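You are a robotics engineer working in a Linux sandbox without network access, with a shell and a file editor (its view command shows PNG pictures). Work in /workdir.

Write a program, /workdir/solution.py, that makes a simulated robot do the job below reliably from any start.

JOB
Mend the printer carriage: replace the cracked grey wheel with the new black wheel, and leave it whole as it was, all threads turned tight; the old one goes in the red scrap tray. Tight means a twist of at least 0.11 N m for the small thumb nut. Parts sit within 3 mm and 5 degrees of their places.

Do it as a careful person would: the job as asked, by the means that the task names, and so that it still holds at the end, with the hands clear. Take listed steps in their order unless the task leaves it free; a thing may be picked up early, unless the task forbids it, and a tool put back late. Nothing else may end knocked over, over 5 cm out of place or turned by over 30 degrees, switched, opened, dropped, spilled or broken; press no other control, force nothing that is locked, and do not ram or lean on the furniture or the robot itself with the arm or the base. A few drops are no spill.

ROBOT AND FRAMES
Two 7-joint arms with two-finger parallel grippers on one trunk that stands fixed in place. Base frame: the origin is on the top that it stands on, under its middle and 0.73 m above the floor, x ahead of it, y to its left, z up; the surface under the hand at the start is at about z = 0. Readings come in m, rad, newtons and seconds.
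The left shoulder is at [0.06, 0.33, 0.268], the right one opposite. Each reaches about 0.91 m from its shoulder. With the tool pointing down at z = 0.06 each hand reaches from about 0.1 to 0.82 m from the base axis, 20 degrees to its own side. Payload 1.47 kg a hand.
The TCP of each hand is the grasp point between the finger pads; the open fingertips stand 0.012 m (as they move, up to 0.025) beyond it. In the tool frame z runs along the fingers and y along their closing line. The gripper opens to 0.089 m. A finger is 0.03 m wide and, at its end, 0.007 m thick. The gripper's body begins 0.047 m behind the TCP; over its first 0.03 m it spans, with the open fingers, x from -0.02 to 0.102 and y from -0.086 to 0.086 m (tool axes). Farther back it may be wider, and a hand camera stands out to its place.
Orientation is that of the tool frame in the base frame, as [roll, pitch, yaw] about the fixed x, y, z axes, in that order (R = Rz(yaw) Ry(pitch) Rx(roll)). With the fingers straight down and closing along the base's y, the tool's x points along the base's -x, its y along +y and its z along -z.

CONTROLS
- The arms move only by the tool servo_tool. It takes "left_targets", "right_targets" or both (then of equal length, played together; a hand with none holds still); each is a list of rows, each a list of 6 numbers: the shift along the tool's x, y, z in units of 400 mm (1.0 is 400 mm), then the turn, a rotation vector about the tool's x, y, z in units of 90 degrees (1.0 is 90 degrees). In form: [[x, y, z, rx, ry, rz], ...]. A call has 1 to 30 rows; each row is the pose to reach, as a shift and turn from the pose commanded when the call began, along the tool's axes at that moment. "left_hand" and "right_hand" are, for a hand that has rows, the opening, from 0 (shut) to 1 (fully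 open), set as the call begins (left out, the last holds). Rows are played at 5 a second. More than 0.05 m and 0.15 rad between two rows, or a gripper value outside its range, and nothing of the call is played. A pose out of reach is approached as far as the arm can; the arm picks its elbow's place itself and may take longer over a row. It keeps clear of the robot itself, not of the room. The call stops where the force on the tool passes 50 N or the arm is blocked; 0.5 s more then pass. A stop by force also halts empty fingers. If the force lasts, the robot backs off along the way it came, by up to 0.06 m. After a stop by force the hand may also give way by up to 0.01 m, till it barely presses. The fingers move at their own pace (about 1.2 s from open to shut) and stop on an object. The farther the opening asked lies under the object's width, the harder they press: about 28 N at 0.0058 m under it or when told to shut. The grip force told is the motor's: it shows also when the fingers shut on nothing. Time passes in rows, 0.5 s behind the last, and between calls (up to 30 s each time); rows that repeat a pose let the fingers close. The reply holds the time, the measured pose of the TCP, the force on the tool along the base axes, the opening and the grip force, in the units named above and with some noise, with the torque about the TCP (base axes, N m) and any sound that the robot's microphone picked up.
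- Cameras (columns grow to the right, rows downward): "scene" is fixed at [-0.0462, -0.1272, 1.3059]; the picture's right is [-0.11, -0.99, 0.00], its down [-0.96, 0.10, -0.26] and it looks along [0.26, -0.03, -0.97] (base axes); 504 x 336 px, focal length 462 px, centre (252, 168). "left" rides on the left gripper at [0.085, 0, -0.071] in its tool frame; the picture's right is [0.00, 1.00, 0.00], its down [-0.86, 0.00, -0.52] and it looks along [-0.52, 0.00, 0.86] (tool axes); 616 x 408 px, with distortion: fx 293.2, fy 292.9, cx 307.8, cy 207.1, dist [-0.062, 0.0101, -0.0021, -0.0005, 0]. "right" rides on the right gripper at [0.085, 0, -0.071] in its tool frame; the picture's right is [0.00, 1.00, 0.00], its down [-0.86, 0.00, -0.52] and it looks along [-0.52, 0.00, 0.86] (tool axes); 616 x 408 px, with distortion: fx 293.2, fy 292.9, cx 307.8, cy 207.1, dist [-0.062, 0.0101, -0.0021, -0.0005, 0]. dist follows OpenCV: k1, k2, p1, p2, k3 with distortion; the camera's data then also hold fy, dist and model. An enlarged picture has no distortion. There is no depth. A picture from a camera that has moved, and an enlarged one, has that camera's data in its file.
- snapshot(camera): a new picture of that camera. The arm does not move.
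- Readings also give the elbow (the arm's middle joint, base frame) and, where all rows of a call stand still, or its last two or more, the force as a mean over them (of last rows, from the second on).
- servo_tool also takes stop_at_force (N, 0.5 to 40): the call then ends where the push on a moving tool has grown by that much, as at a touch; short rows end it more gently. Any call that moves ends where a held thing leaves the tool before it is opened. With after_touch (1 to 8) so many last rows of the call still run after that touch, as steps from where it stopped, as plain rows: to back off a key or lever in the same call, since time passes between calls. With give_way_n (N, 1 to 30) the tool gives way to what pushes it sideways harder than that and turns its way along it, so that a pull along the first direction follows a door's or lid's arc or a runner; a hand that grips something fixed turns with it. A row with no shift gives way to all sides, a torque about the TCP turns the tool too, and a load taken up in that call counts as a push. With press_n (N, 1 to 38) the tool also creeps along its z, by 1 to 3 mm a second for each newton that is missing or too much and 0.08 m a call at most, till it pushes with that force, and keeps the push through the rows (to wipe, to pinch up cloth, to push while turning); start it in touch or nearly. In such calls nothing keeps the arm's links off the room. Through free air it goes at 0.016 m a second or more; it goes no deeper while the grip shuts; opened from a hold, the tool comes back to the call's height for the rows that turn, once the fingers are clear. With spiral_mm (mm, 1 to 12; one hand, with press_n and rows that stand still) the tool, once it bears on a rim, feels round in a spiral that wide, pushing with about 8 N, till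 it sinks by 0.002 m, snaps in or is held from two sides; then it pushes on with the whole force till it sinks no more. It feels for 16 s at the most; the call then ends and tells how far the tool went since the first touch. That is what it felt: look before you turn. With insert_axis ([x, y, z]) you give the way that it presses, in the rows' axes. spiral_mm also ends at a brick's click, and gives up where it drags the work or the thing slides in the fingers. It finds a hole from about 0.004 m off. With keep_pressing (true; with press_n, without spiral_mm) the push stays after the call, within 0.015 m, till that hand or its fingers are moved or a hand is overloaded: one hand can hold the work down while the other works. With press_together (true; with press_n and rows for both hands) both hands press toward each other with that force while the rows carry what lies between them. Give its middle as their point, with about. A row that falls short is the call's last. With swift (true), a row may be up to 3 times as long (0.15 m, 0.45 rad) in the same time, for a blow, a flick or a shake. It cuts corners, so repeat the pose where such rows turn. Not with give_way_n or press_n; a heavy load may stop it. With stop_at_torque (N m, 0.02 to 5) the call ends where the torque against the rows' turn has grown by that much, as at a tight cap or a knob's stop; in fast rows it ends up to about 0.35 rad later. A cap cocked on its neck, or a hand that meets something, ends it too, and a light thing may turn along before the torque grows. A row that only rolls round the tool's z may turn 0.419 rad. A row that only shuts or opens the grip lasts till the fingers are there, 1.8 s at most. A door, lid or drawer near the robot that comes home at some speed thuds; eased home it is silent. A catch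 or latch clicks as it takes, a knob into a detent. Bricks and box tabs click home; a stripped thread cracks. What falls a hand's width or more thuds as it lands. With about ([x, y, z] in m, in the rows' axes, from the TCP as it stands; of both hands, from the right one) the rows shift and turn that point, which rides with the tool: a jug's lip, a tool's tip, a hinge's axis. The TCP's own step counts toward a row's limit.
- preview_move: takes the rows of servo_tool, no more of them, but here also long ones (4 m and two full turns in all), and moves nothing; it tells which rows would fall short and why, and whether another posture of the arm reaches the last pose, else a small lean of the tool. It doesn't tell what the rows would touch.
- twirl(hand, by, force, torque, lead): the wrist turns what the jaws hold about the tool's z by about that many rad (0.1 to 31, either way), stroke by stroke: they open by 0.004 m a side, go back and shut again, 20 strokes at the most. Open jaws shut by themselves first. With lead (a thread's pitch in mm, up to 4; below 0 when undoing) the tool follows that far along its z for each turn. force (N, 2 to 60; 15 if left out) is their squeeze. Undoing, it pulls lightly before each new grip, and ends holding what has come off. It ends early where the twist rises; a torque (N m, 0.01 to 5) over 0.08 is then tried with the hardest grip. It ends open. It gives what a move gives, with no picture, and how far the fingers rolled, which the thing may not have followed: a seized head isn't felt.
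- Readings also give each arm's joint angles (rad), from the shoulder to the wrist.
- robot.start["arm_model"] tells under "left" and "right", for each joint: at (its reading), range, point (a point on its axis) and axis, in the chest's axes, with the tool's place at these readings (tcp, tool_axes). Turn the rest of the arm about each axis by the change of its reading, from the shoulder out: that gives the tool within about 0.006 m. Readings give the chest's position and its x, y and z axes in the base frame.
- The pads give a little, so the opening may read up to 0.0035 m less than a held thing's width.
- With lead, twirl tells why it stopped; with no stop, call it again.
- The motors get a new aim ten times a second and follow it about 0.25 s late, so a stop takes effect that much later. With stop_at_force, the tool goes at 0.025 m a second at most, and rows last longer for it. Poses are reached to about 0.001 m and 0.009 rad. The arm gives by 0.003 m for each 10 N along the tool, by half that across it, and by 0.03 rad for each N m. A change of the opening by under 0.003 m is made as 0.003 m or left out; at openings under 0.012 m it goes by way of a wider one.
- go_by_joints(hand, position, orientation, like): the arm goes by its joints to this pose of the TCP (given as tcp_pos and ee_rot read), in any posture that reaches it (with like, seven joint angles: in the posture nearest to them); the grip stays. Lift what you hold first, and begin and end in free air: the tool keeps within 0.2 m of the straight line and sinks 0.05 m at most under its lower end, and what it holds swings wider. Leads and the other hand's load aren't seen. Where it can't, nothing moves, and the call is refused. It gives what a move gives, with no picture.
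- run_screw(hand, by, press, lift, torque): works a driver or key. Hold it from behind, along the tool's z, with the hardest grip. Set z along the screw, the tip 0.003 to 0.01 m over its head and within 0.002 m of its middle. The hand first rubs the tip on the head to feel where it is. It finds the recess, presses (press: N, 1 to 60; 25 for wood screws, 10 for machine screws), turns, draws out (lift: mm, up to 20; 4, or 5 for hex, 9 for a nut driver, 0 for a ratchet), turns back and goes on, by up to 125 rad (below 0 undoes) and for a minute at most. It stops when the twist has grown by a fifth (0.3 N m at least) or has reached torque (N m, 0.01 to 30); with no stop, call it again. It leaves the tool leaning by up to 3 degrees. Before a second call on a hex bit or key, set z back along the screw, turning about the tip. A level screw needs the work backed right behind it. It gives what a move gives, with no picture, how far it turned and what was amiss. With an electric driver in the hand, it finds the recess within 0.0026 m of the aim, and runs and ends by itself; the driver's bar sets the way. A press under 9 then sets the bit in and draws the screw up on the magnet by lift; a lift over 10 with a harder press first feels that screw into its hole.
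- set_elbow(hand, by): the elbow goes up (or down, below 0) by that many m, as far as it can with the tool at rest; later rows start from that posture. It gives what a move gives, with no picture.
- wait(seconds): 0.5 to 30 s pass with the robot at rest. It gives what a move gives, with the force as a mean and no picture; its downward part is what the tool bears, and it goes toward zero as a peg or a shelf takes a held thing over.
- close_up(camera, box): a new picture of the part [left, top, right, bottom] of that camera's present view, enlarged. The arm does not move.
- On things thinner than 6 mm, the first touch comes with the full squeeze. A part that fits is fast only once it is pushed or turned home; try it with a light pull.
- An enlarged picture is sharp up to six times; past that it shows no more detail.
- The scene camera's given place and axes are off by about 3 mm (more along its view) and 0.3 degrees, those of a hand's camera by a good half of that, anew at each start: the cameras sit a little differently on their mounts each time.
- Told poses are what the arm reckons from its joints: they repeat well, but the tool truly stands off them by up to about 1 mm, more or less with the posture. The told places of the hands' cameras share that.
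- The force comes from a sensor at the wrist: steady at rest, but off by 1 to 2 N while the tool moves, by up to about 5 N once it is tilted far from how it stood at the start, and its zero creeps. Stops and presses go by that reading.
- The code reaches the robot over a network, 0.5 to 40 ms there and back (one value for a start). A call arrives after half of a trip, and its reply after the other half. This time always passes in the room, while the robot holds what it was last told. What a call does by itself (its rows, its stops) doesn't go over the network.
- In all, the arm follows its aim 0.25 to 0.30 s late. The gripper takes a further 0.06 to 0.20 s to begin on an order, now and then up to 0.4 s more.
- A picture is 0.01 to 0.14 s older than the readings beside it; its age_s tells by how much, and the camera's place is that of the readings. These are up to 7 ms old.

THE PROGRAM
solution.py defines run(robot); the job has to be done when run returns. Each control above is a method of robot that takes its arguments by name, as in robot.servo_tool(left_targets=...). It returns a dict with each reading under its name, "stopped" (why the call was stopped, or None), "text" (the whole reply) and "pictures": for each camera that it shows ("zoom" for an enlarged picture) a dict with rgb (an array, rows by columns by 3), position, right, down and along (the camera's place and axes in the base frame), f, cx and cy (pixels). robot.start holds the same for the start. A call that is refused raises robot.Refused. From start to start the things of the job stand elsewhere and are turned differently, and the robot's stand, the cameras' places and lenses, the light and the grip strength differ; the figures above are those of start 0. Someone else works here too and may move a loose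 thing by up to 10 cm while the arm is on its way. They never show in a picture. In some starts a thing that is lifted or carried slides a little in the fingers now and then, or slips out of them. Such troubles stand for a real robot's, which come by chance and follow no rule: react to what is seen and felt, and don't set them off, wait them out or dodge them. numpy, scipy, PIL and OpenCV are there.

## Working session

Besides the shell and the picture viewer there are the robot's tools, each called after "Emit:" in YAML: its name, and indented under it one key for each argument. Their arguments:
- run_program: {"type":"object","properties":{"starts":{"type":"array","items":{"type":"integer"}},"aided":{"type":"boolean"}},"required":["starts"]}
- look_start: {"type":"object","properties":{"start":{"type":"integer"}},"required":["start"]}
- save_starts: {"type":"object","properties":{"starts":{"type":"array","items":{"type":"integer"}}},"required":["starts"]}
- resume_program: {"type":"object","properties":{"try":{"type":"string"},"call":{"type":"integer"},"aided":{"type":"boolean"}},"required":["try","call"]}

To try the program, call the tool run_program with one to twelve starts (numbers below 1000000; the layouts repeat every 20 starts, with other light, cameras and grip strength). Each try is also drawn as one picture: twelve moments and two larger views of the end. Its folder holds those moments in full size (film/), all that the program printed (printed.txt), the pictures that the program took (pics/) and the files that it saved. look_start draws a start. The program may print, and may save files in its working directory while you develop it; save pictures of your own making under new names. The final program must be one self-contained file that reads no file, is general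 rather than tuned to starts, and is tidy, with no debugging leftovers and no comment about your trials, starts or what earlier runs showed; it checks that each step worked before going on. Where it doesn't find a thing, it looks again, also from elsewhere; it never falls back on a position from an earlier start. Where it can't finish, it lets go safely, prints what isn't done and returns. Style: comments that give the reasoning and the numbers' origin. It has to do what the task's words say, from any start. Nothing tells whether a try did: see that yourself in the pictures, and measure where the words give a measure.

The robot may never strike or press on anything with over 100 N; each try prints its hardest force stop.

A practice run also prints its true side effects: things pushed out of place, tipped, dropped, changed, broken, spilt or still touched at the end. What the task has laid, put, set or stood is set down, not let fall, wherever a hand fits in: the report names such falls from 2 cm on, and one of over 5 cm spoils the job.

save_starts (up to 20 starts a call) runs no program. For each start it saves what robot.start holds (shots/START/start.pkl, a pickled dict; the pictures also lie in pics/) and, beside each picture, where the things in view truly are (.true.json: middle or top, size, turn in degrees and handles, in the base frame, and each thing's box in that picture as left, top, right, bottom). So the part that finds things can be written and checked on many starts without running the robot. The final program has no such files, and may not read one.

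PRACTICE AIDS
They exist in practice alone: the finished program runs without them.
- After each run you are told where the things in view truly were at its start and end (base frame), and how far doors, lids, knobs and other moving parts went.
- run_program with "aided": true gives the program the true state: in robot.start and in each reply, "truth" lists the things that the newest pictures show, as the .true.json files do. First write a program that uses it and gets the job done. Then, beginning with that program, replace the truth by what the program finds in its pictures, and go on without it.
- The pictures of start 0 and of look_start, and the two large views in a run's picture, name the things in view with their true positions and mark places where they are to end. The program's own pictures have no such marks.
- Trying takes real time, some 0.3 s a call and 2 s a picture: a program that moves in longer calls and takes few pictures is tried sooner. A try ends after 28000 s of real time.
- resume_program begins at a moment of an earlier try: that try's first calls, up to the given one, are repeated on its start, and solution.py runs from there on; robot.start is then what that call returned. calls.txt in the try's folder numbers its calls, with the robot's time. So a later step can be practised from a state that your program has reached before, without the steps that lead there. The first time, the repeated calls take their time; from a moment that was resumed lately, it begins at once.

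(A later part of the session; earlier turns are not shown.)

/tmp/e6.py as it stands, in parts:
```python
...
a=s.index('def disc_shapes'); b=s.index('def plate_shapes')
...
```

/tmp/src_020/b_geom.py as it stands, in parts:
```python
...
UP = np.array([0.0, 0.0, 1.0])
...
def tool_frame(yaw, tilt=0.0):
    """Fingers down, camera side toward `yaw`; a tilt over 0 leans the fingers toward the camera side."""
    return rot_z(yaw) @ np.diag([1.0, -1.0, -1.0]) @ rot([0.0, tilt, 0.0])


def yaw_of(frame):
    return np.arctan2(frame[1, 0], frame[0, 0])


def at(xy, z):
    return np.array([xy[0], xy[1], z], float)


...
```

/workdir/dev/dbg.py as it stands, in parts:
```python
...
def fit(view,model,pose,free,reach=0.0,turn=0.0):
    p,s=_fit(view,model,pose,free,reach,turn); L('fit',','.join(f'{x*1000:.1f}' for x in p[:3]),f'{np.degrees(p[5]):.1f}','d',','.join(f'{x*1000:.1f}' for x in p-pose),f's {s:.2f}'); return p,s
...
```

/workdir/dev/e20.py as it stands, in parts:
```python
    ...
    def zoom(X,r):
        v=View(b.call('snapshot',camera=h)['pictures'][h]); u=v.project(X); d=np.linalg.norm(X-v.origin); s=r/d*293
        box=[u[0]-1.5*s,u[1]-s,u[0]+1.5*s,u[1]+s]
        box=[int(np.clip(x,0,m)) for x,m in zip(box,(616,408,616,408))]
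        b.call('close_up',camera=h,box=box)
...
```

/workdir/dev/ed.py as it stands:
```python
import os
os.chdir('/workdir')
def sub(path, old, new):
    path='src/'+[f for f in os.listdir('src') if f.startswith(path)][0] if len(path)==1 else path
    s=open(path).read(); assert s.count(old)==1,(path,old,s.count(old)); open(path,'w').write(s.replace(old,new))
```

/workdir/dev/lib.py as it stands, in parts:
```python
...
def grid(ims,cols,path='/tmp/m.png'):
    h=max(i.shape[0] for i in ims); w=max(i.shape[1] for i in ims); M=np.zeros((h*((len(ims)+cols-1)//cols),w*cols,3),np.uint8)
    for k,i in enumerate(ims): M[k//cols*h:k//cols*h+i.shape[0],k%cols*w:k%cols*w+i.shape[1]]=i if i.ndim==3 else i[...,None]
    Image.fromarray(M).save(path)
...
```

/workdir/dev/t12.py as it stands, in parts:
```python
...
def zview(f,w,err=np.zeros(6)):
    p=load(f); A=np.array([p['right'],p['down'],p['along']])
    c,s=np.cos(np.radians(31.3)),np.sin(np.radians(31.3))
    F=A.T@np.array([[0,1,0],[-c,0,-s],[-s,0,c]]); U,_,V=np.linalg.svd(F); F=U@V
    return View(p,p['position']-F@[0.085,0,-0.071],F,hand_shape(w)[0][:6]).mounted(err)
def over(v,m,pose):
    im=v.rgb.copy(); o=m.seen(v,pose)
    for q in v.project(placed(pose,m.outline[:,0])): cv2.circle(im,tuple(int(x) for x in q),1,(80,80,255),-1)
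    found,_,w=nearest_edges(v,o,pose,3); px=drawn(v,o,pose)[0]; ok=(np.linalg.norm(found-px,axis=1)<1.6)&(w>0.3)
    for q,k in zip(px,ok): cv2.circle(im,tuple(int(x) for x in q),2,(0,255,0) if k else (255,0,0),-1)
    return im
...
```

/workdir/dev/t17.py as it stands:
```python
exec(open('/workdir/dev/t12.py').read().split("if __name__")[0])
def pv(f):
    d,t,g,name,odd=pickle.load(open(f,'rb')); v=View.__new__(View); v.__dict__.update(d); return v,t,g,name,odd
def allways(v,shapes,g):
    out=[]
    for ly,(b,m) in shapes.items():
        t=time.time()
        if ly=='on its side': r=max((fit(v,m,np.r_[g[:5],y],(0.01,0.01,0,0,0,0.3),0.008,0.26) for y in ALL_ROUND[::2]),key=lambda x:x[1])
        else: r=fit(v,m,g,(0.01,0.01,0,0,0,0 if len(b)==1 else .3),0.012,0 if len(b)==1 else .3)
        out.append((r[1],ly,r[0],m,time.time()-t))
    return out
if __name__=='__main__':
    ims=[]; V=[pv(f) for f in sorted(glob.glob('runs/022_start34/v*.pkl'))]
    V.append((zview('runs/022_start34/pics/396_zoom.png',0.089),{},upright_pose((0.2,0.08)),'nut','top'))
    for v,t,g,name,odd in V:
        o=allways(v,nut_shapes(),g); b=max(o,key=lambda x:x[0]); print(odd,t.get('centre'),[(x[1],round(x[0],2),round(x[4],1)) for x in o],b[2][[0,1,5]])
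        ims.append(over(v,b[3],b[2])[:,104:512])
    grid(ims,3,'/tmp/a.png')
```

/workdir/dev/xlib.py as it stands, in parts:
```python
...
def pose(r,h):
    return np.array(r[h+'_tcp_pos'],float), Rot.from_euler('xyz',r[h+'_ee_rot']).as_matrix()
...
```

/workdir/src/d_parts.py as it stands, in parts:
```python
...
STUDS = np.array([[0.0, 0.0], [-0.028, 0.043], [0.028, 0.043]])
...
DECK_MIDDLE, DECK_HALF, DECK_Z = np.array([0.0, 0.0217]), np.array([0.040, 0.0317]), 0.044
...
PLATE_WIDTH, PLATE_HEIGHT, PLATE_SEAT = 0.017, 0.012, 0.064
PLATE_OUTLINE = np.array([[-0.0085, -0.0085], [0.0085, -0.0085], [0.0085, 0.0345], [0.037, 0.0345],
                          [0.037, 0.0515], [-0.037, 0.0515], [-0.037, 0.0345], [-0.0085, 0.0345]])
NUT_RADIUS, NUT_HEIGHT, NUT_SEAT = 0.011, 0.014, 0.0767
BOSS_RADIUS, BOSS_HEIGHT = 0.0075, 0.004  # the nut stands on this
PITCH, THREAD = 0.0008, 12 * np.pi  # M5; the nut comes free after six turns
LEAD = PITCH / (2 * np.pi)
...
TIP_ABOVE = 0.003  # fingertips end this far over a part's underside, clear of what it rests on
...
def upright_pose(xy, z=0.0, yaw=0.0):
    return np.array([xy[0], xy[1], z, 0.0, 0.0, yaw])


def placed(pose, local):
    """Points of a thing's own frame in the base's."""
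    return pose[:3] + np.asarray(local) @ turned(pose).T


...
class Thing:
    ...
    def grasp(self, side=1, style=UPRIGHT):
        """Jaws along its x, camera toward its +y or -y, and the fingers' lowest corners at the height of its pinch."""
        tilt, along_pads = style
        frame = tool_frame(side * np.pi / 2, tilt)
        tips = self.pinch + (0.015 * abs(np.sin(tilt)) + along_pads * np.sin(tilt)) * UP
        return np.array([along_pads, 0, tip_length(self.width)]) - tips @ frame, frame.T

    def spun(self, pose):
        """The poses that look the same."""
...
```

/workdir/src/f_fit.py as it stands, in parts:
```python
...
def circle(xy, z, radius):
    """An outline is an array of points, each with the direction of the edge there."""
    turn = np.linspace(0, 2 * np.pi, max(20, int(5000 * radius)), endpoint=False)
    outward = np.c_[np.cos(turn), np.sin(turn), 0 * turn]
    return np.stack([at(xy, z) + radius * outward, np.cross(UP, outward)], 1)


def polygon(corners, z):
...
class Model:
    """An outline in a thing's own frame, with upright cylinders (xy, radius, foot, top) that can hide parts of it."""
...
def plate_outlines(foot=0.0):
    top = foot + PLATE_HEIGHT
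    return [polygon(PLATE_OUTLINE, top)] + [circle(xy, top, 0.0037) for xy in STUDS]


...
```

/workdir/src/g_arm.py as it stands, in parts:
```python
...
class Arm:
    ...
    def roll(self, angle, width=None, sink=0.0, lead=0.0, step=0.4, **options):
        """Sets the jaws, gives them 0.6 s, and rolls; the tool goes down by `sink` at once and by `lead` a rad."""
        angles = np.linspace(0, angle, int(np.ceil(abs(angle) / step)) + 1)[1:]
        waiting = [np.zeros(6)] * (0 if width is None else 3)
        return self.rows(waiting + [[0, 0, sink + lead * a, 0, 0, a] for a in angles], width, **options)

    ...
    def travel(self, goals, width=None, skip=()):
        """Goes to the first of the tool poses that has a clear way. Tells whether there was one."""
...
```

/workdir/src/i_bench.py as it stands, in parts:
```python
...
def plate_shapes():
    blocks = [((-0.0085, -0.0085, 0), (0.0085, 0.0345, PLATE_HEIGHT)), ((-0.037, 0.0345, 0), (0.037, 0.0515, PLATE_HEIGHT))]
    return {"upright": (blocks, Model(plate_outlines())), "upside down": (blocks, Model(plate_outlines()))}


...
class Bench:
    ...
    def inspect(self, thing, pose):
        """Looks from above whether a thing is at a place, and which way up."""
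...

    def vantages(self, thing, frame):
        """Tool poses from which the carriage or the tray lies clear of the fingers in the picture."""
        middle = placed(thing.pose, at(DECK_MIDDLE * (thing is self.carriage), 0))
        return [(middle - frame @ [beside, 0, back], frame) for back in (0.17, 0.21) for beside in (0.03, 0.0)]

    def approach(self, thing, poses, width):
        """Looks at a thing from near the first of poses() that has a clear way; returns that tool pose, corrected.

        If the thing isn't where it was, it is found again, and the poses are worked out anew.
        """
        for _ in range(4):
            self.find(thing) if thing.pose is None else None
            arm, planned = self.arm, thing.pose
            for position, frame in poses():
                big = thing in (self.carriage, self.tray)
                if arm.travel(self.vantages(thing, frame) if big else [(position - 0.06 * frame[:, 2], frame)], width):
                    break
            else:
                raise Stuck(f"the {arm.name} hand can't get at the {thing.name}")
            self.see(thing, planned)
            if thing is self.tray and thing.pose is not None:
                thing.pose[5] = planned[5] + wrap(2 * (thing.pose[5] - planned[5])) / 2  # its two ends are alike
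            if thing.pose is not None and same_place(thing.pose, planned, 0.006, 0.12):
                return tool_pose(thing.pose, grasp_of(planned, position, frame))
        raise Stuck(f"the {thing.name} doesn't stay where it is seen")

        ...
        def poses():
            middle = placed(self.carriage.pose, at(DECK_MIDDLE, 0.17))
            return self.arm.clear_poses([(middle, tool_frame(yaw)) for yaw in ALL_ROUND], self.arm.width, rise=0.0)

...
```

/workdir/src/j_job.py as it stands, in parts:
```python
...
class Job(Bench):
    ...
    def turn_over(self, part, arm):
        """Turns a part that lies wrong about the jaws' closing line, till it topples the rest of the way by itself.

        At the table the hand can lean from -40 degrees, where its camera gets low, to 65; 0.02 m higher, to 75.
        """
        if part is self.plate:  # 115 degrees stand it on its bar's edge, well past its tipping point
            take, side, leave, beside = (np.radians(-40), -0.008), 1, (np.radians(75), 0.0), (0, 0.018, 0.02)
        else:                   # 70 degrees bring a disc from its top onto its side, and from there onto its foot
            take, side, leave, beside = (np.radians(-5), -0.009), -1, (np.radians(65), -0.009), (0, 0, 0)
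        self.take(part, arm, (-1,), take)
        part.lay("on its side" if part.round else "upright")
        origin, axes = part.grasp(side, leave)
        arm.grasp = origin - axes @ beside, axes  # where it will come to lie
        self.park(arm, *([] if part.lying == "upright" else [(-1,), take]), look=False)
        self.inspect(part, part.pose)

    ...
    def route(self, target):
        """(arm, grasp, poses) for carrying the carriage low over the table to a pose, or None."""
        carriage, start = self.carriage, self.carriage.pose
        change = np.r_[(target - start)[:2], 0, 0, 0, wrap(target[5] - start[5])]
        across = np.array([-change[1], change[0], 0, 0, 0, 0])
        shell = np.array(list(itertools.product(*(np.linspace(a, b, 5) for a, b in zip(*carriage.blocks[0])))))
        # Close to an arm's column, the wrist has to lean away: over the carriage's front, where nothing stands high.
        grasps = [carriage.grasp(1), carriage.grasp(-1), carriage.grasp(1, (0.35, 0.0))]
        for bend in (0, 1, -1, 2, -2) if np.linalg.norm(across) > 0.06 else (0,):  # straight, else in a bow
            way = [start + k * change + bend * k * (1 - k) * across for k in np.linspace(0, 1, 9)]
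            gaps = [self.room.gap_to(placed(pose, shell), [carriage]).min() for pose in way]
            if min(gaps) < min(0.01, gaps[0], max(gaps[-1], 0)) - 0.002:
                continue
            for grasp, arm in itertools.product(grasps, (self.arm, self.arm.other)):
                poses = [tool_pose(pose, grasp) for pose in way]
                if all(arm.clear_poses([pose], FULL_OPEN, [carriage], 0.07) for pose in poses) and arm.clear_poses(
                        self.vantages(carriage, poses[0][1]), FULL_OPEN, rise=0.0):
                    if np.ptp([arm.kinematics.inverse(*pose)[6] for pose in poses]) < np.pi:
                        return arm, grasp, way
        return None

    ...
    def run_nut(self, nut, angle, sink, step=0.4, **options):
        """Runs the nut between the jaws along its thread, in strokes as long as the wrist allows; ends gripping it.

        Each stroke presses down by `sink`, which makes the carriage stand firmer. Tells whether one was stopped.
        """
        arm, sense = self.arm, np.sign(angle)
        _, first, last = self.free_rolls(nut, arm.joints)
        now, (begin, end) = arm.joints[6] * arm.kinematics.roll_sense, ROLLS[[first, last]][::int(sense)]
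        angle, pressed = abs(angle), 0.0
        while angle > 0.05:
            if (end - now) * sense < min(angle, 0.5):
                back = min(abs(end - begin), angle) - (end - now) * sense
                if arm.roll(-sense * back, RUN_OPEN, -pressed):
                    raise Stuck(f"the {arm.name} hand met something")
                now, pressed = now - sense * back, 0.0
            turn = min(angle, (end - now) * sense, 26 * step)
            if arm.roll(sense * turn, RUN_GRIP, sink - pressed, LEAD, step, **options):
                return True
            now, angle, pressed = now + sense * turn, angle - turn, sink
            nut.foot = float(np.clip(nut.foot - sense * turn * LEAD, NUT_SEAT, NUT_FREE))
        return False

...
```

Emit:
resume_program:
  try: "020_start34"
  call: 297
  aided: true

```text
start 34: the program ran to its end; ended at 1355 s after 499 calls; force stops 0; side effects: none; picture: runs/024_start34/film.png
truly, at the start (base frame, m): print head middle [0.135, -0.117, 0.044], turned -90.0 degrees; black wheel middle [0.331, -0.233, 0.005], turned 70.0 degrees; black wheel middle [0.167, -0.089, 0.059], turned -90.0 degrees; back plate middle [0.146, -0.117, 0.07], turned -90.0 degrees; small thumb nut middle [0.124, -0.117, 0.084], turned -90.0 degrees; small thumb nut middle [0.167, -0.089, 0.084], turned -90.0 degrees; small thumb nut middle [0.167, -0.145, 0.084], turned -90.0 degrees; cracked grey wheel middle [0.124, -0.117, 0.059], turned -90.0 degrees; red scrap tray top [0.369, -0.141, 0.004], turned -97.0 degrees; leaflet middle [0.559, -0.252, 0.133], turned -94.0 degrees; red scrap tray middle [0.369, -0.141, 0.012], turned -97.0 degrees; resin bishop middle [0.445, 0.17, 0.028], turned 180.0 degrees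; resin pawn middle [0.37, 0.17, 0.022], turned 180.0 degrees; brown flat box left back ear middle [0.395, -0.688, 0.002], turned to 0.0 degrees (shut 90.0, open 0.0); brown flat box left side middle [0.283, -0.688, 0.002], turned to 0.0 degrees (shut 90.0, open 0.0); resin rook middle [0.425, 0.245, 0.025], turned 180.0 degrees
truly, at the end (base frame, m): print head middle [0.191, -0.126, 0.044], turned -60.0 degrees; black wheel middle [0.262, 0.021, 0.005], turned 115.0 degrees; black wheel middle [0.205, -0.085, 0.059], turned -60.0 degrees; black wheel middle [0.233, -0.134, 0.059], turned -60.0 degrees; back plate middle [0.2, -0.12, 0.07], turned 120.0 degrees; small thumb nut middle [0.182, -0.131, 0.088], turned 144.0 degrees; small thumb nut middle [0.26, -0.199, 0.007], turned 35.0 degrees; small thumb nut middle [0.2, -0.019, 0.007], turned 67.0 degrees; cracked grey wheel middle [0.182, -0.131, 0.059], turned -60.0 degrees; red scrap tray top [0.369, -0.141, 0.004], turned -97.0 degrees; red scrap tray middle [0.369, -0.141, 0.012], turned -97.0 degrees; resin pawn middle [0.37, 0.17, 0.022], turned 180.0 degrees; leaflet middle [0.559, -0.252, 0.133], turned -94.0 degrees; resin bishop middle [0.445, 0.17, 0.028], turned 180.0 degrees
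truly, parts that move: brown flat box left back ear turns from 90 (shut) to 0 (open) degrees: 0 at the start, 0 to 0 on the way, 0 at the end; brown flat box left side turns from 90 (shut) to 0 (open) degrees: 0 at the start, 0 to 0 on the way, 0 at the end; brown flat box left front ear turns from 90 (shut) to 0 (open) degrees: -0 at the start, -0 to -0 on the way, -0 at the end; brown flat box left lid wing turns from 90 (shut) to 0 (open) degrees: 0 at the start, 0 to 0 on the way, 0 at the end
 lying upside down
 lying upside down
 lying upside down
mishap the fingers didn't shut on the thumb nut 1
 lying upside down
 lying upside down
 lying upside down
 lying upside down
upright [ 0.2097  0.0595  0.0015  0.      0.     -1.5738]
nut 445 [([0.21, 0.061, 0.007], 168.0, 0), ([0.26, -0.199, 0.007], 35.0, 0), ([0.2, -0.019, 0.007], 67.0, 0)]
nut held 467 [([0.211, 0.06, 0.047], 168.0, 0), ([0.26, -0.199, 0.007], 35.0, 0), ([0.2, -0.019, 0.007], 67.0, 0)]
parked [ 0.3008 -0.0393 -0.0001  0.      0.     -0.523 ]
plate 516 [([0.196, 0.081, 0.006], -90.0, 180)]
upside down [0.2169 0.08   0.0015 0.     0.     1.5726]
mishap the fingers didn't shut on the back plate
mishap the fingers didn't shut on the back plate
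mishap the fingers didn't shut on the back plate
plate 579 [([0.196, 0.08, 0.006], -91.0, 180)]
upside down [0.2305 0.0788 0.     0.     0.     1.5592]
mishap the fingers didn't shut on the black wheel
mishap the fingers didn't shut on the black wheel
mishap the fingers didn't shut on the black wheel
wheel 621 [([0.333, -0.231, 0.005], 70.0, 0), ([0.206, -0.087, 0.059], -60.0, 0), ([0.234, -0.135, 0.059], -60.0, 0)]
upright [ 0.3327 -0.2323  0.      0.      0.      0.    ]
carriage [ 0.1831 -0.1325 -1.0441]
Mishap: the robot refused a move: row 4 steps farther than a row can; nothing moved.
Mishap: the robot refused a move: row 4 steps farther than a row can; nothing moved.
Mishap: the robot refused a move: row 4 steps farther than a row can; nothing moved.
stuck the robot refused a move: row 4 steps farther than a row can; nothing moved
calls 796 clock 1354.8 real 825
```

```bash
cd /workdir; grep -n -B12 -m1 "didn't shut on the thumb" runs/024_start34/log.txt | sed 's/|J.*//' | cut -c1-200 | grep -E "@|fit|grab|hand=0.18"; cat > dev/t18.py <<'E'
exec(open('/workdir/dev/t17.py').read().split("if __name__")[0])
V=[(f,pv(f)) for f in sorted(glob.glob('runs/024_start34/v*.pkl'))]
print([(os.path.basename(f),v[4]) for f,v in V])
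P=[v for f,v in V if 'plate' in v[4]]
grid([v[0].rgb for v in P[:4]],2,'/tmp/a.png')
E
python dev/t18.py
```

```text
98-340 638 88|      fit 209.9,58.8,1.5 -89.9 d 0.0,-0.6,0.0,0.0,0.0,0.0 s 0.99
108-345 643 93|    > grab  thumb nut 1 [ 0.2099  0.0588  0.0015  0.      0.     -1.5688]
109-346 644 94|     # se r hand=0.18 n=1 P 202.1,51.0,30.5 -135 F 0.7,0.5,-1.0 T 0.01 w 0.0156  Traceback (most recent call last):
  File "/workdir/dev/t18.py", line 1, in <module>
    exec(open('/workdir/dev/t17.py').read().split("if __name__")[0])
    ~~~~^^^^^^^^^^^^^^^^^^^^^^^^^^^^^^^^^^^^^^^^^^^^^^^^^^^^^^^^^^^^
  File "<string>", line 1
    exec(open('/workdir/dev/t12.py').read().split("
                                                  ^
SyntaxError: unterminated string literal (detected at line 1)
```

View /tmp/a.png

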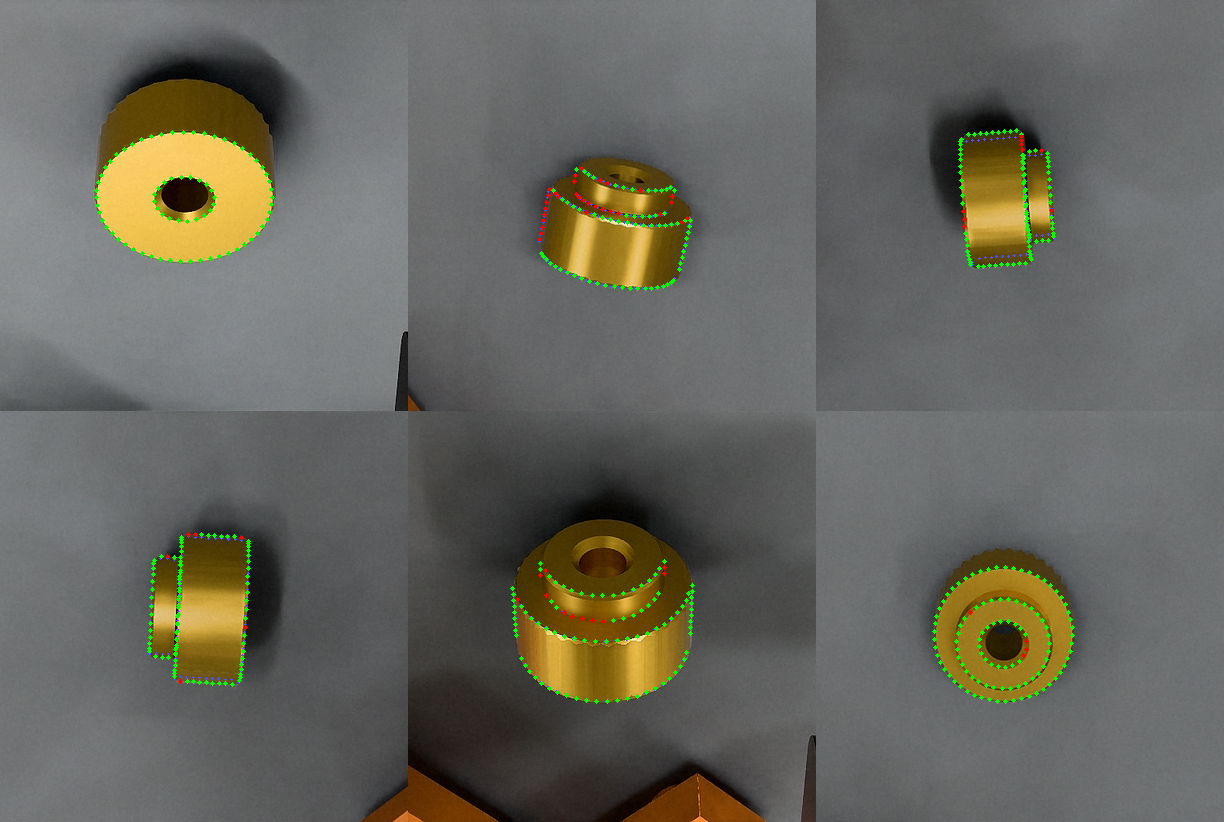

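```bash
cd /workdir; awk '$1>=340 && $1<=362' runs/024_start34/log.txt | sed 's/|J.*//' | grep -E "@|heard|hand=0.18" | sed 's/he 192.*pl /pl /' | cut -c1-120 | head -8; sed -i 's/split("if __name__")/split("\\nif __name__")/' dev/t17.py dev/t18.py; python dev/t18.py
```

```text
340 638 88|      @ clos r pl 279,41,6/-45 nu 210,61,7/59 nu 260,-199,7/35 nu 200,-19,7/67 GW 182,-132,59/-60 tr 369,-141
346 644 94|     # se r hand=0.18 n=1 P 202.1,51.0,30.5 -135 F 0.7,0.5,-1.0 T 0.01 w 0.0156  
352 652 100|      @ clos r pl 279,41,6/-45 nu 232,13,7/63 nu 260,-199,7/35 nu 200,-19,7/67 GW 182,-132,59/-60 tr 369,-14
356 657 104|        @ clos r pl 279,41,6/-45 nu 232,13,7/63 nu 260,-199,7/35 nu 200,-19,7/67 GW 182,-132,59/-60 tr 369,-
359 661 109|      @ snap r pl 279,41,6/-45 nu 232,13,7/63 nu 260,-199,7/35 nu 200,-19,7/67 GW 182,-132,59/-60 tr 369,-14
361 664 111|      @ snap r pl 279,41,6/-45 nu 232,13,7/63 nu 260,-199,7/35 nu 200,-19,7/67 GW 182,-132,59/-60 tr 369,-14
[('v522.pkl', 'plate top'), ('v525.pkl', 'plate top'), ('v582.pkl', 'plate up'), ('v584.pkl', 'plate up'), ('v621.pkl', 'wheel'), ('v623.pkl', 'wheel'), ('v629.pkl', 'wheel')]
```

View /tmp/a.png

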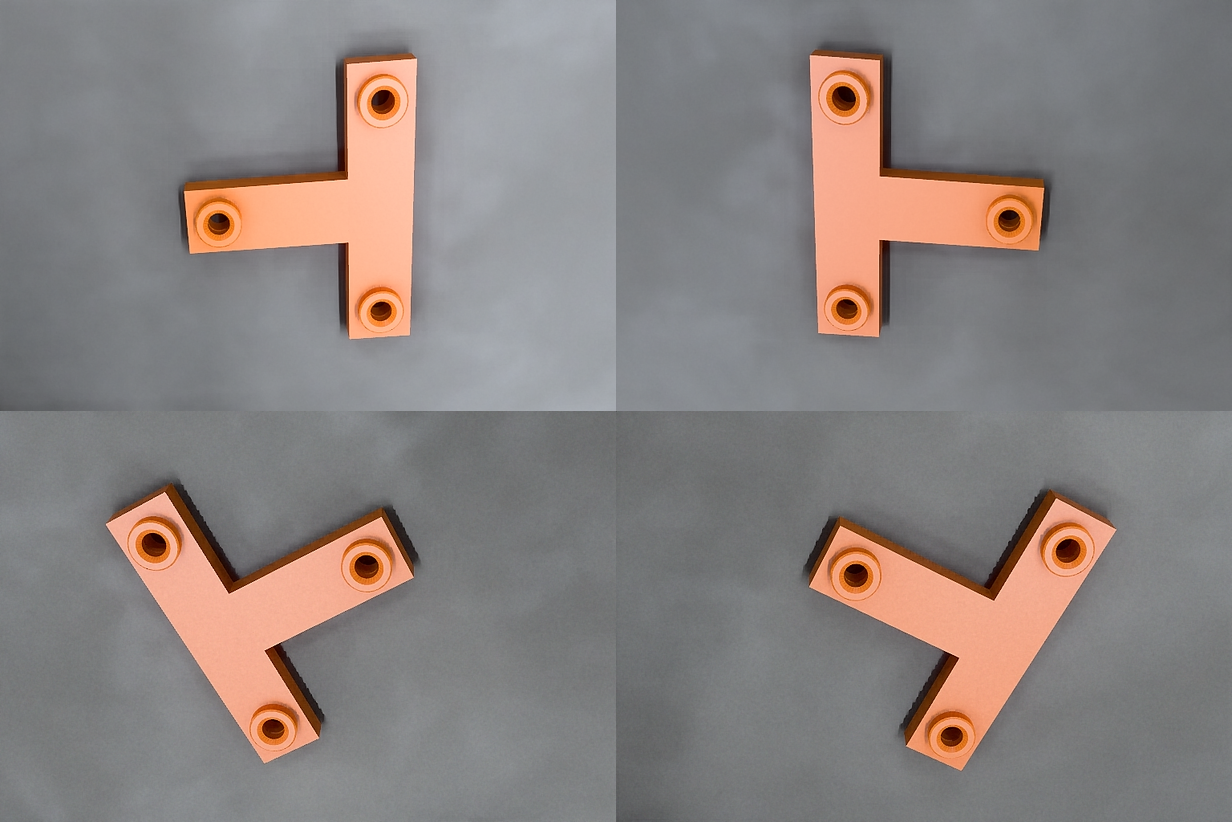

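```bash
cd /workdir; cat > /tmp/e8.py <<'E'
exec(open('/workdir/dev/ed.py').read())
sub('d','''BOSS_RADIUS, BOSS_HEIGHT = 0.0075, 0.004  # the nut stands on this
''','''BOSS_RADIUS, BOSS_HEIGHT = 0.0075, 0.004  # a nut stands on a boss, and the plate on three as high
''')
sub('i','''    return {"upright": (blocks, Model(plate_outlines())), "upside down": (blocks, Model(plate_outlines()))}''',
'''    bosses = [circle(xy, PLATE_HEIGHT, radius) for xy in STUDS for radius in (0.0037, 0.0057)]
    return {"upright": (blocks, Model(plate_outlines())),
            "upside down": (blocks, Model([polygon(PLATE_OUTLINE, PLATE_HEIGHT - BOSS_HEIGHT), *bosses]))}''')
sub('d','''        tips = self.pinch + (0.015 * abs(np.sin(tilt)) + along_pads * np.sin(tilt)) * UP
''','''        tips = self.pinch + (0.015 * abs(np.sin(tilt)) + along_pads * np.sin(tilt)) * UP
        if self.lying == "upside down":  # its wide part is lower then, by the boss
            tips -= TIP_ABOVE / 2 * UP
''')
sub('j','(np.radians(-5), -0.009)','(np.radians(-10), -0.009)')
sub('j','# 70 degrees bring a disc','# 75 degrees bring a disc')
sub('j','self.inspect(part, part.pose)','self.inspect(part, upright_pose(part.pose, 0.0, part.pose[5]))')
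sub('i','''                big = thing in (self.carriage, self.tray)
                if arm.travel(self.vantages(thing, frame) if big else [(position - 0.06 * frame[:, 2], frame)], width):
''','''                if arm.travel(self.vantages(thing, position, frame), width):
''')
sub('i','''    def vantages(self, thing, frame):
        """Tool poses from which the carriage or the tray lies clear of the fingers in the picture."""
        middle = placed(thing.pose, at(DECK_MIDDLE * (thing is self.carriage), 0))
        return [(middle - frame @ [beside, 0, back], frame) for back in (0.17, 0.21) for beside in (0.03, 0.0)]
''','''    def vantages(self, thing, position, frame):
        """Tool poses for the last look at a thing, before the tool goes to this pose."""
        if thing in (self.carriage, self.tray):  # big things have to lie clear of the fingers in the picture
            middle = placed(thing.pose, at(DECK_MIDDLE * (thing is self.carriage), 0))
            return [(middle - frame @ [beside, 0, back], frame) for back in (0.17, 0.21) for beside in (0.03, 0.0)]
        # A hand that leans toward its camera sees at too flat an angle, so it looks before it leans.
        upright = [(at(position, z), tool_frame(yaw_of(frame))) for z in (0.1, 0.16, 0.22) if frame[2, 0] < -0.2]
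        return upright + [(position - 0.06 * frame[:, 2], frame)]
''')
sub('j','self.vantages(carriage, poses[0][1])','self.vantages(carriage, *poses[0])')
sub('g','''the tool goes down by `sink` at once and by `lead` a rad."""''','''the tool goes down by `sink` first, and then by `lead` a rad."""''')
sub('g','''        waiting = [np.zeros(6)] * (0 if width is None else 3)
''','''        waiting = [np.zeros(6)] * (0 if width is None else 3) + [[0, 0, sink, 0, 0, 0]] * (sink != 0)
''')
sub('j','26 * step','25 * step')
E
python /tmp/e8.py; cat > dev/t19.py <<'E'
exec(open('/workdir/dev/t17.py').read().split("\nif __name__")[0])
V=[pv(f) for f in sorted(glob.glob('runs/024_start34/v*.pkl'))]; P=[v for v in V if 'plate' in v[4]]
sh=plate_shapes(); ims=[]
G=np.array([0.2169,0.08,0,0,0,1.5726])
cases=[(v[0],G) for v in P]+[(zview(sorted(glob.glob('runs/023_start34/pics/*zoom.png'))[1],0.029),np.array([0.2646,0.0246,0,0,0,-0.7826]))]
for v,g in cases:
    o=allways(v,sh,g); b=max(o,key=lambda x:x[0]); print([(x[1],round(x[0],2)) for x in o],b[2][[0,1,5]]); ims.append(over(v,b[3],b[2]))
grid([ims[0],ims[-1]],2,'/tmp/a.png')
E
python dev/t19.py
```

```text
[('upright', 0.82), ('upside down', 0.87)] [0.218 0.08  1.574]
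[('upright', 0.82), ('upside down', 0.86)] [0.216 0.081 1.572]
[('upright', 0.75), ('upside down', 0.9)] [0.218 0.078 1.558]
[('upright', 0.74), ('upside down', 0.87)] [0.217 0.078 1.559]
[('upright', 0.96), ('upside down', 0.39)] [ 0.264  0.025 -0.787]
```

View /tmp/a.png

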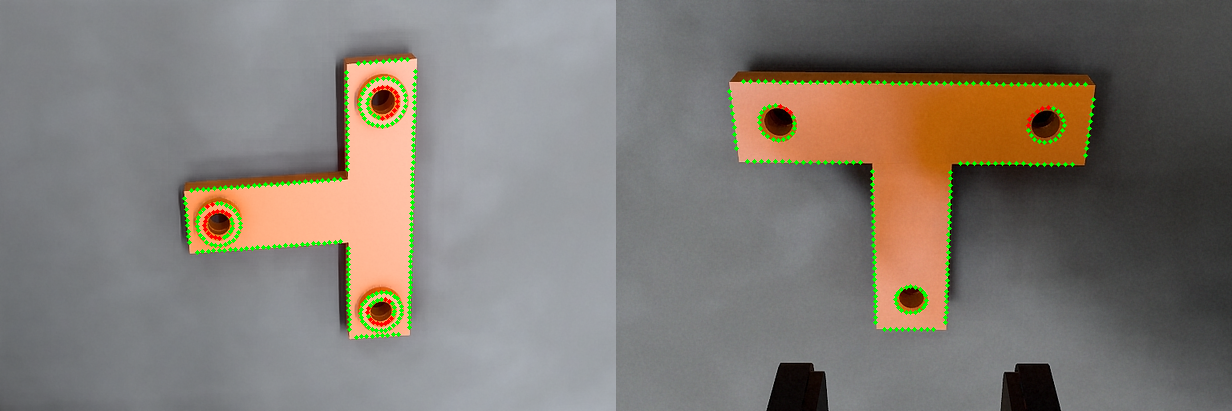

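```bash
cd /workdir; cat >> dev/t19.py <<'E'
for r0,r1 in ((0.0032,0.0057),(0.0034,0.0057),(0.0034,0.0055),(0.0034,0.0059),(0.004,0.0057)):
    m=Model([polygon(PLATE_OUTLINE,0.008)]+[circle(xy,0.012,r) for xy in STUDS for r in (r0,r1)])
    print(r0,r1,[round(fit(v,m,g,(0.01,0.01,0,0,0,.3),0.006,.05)[1],2) for v,g in cases])
E
python dev/t19.py | tail -5
```

```text
0.0032 0.0057 [0.92, 0.92, 0.91, 0.9, 0.43]
0.0034 0.0057 [0.88, 0.88, 0.87, 0.85, 0.41]
0.0034 0.0055 [0.8, 0.82, 0.8, 0.79, 0.41]
0.0034 0.0059 [0.88, 0.88, 0.88, 0.88, 0.4]
0.004 0.0057 [0.95, 0.95, 0.94, 0.92, 0.41]
```

```bash
cd /workdir; ls; ls src dev runs | head -120; wc -l src/*
```

```text
dev
pics
runs
shots
solution.py
src
start0
dev:
build.sh
cam.py
ck.sh
dbg.py
e1.py
e10.py
e11.py
e2.py
e20.py
e3.py
e4.py
e5.py
e6.py
e7.py
e8.py
e9.py
ed.py
kin0.py
lg.py
lib.py
mont.py
off.py
ov.py
ov2.py
t1.py
t10.py
t11.py
t12.py
t13.py
t14.py
t15.py
t16.py
t17.py
t18.py
t19.py
t2.py
t3.py
t4.py
t5.py
t6.py
t7.py
t8.py
t9.py
truthroom.py
x1.py
x2.py
x_survey.py
xlib.py

runs:
002_start0
003_start0
004_start0
005_start0
006_start10
007_start0
008_start0
009_start0
010_start0
011_start0
012_start0
013_start0
013_start1
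013_start2
013_start3
014_start10
014_start11
014_start12
014_start14
014_start16
014_start18
014_start19
014_start4
014_start6
014_start7
014_start8
014_start9
015_start0
015_start2
015_start3
015_start9
016_start2
017_start11
018_start0
018_start10
018_start2
018_start9
019_start24
019_start25
019_start26
019_start30
019_start32
019_start33
019_start34
019_start35
019_start36
019_start37
019_start38
019_start39
020_start24
020_start30
020_start34
020_start36
021_start34
022_start34
023_start34
024_start34

src:
a_head.py
b_geom.py
c_room.py
d_parts.py
e_survey.py
f_fit.py
g_arm.py
h_plan.py
i_bench.py
j_job.py
    13 src/a_head.py
   129 src/b_geom.py
   131 src/c_room.py
    93 src/d_parts.py
   291 src/e_survey.py
   229 src/f_fit.py
   301 src/g_arm.py
   105 src/h_plan.py
   298 src/i_bench.py
   551 src/j_job.py
  2141 total
```

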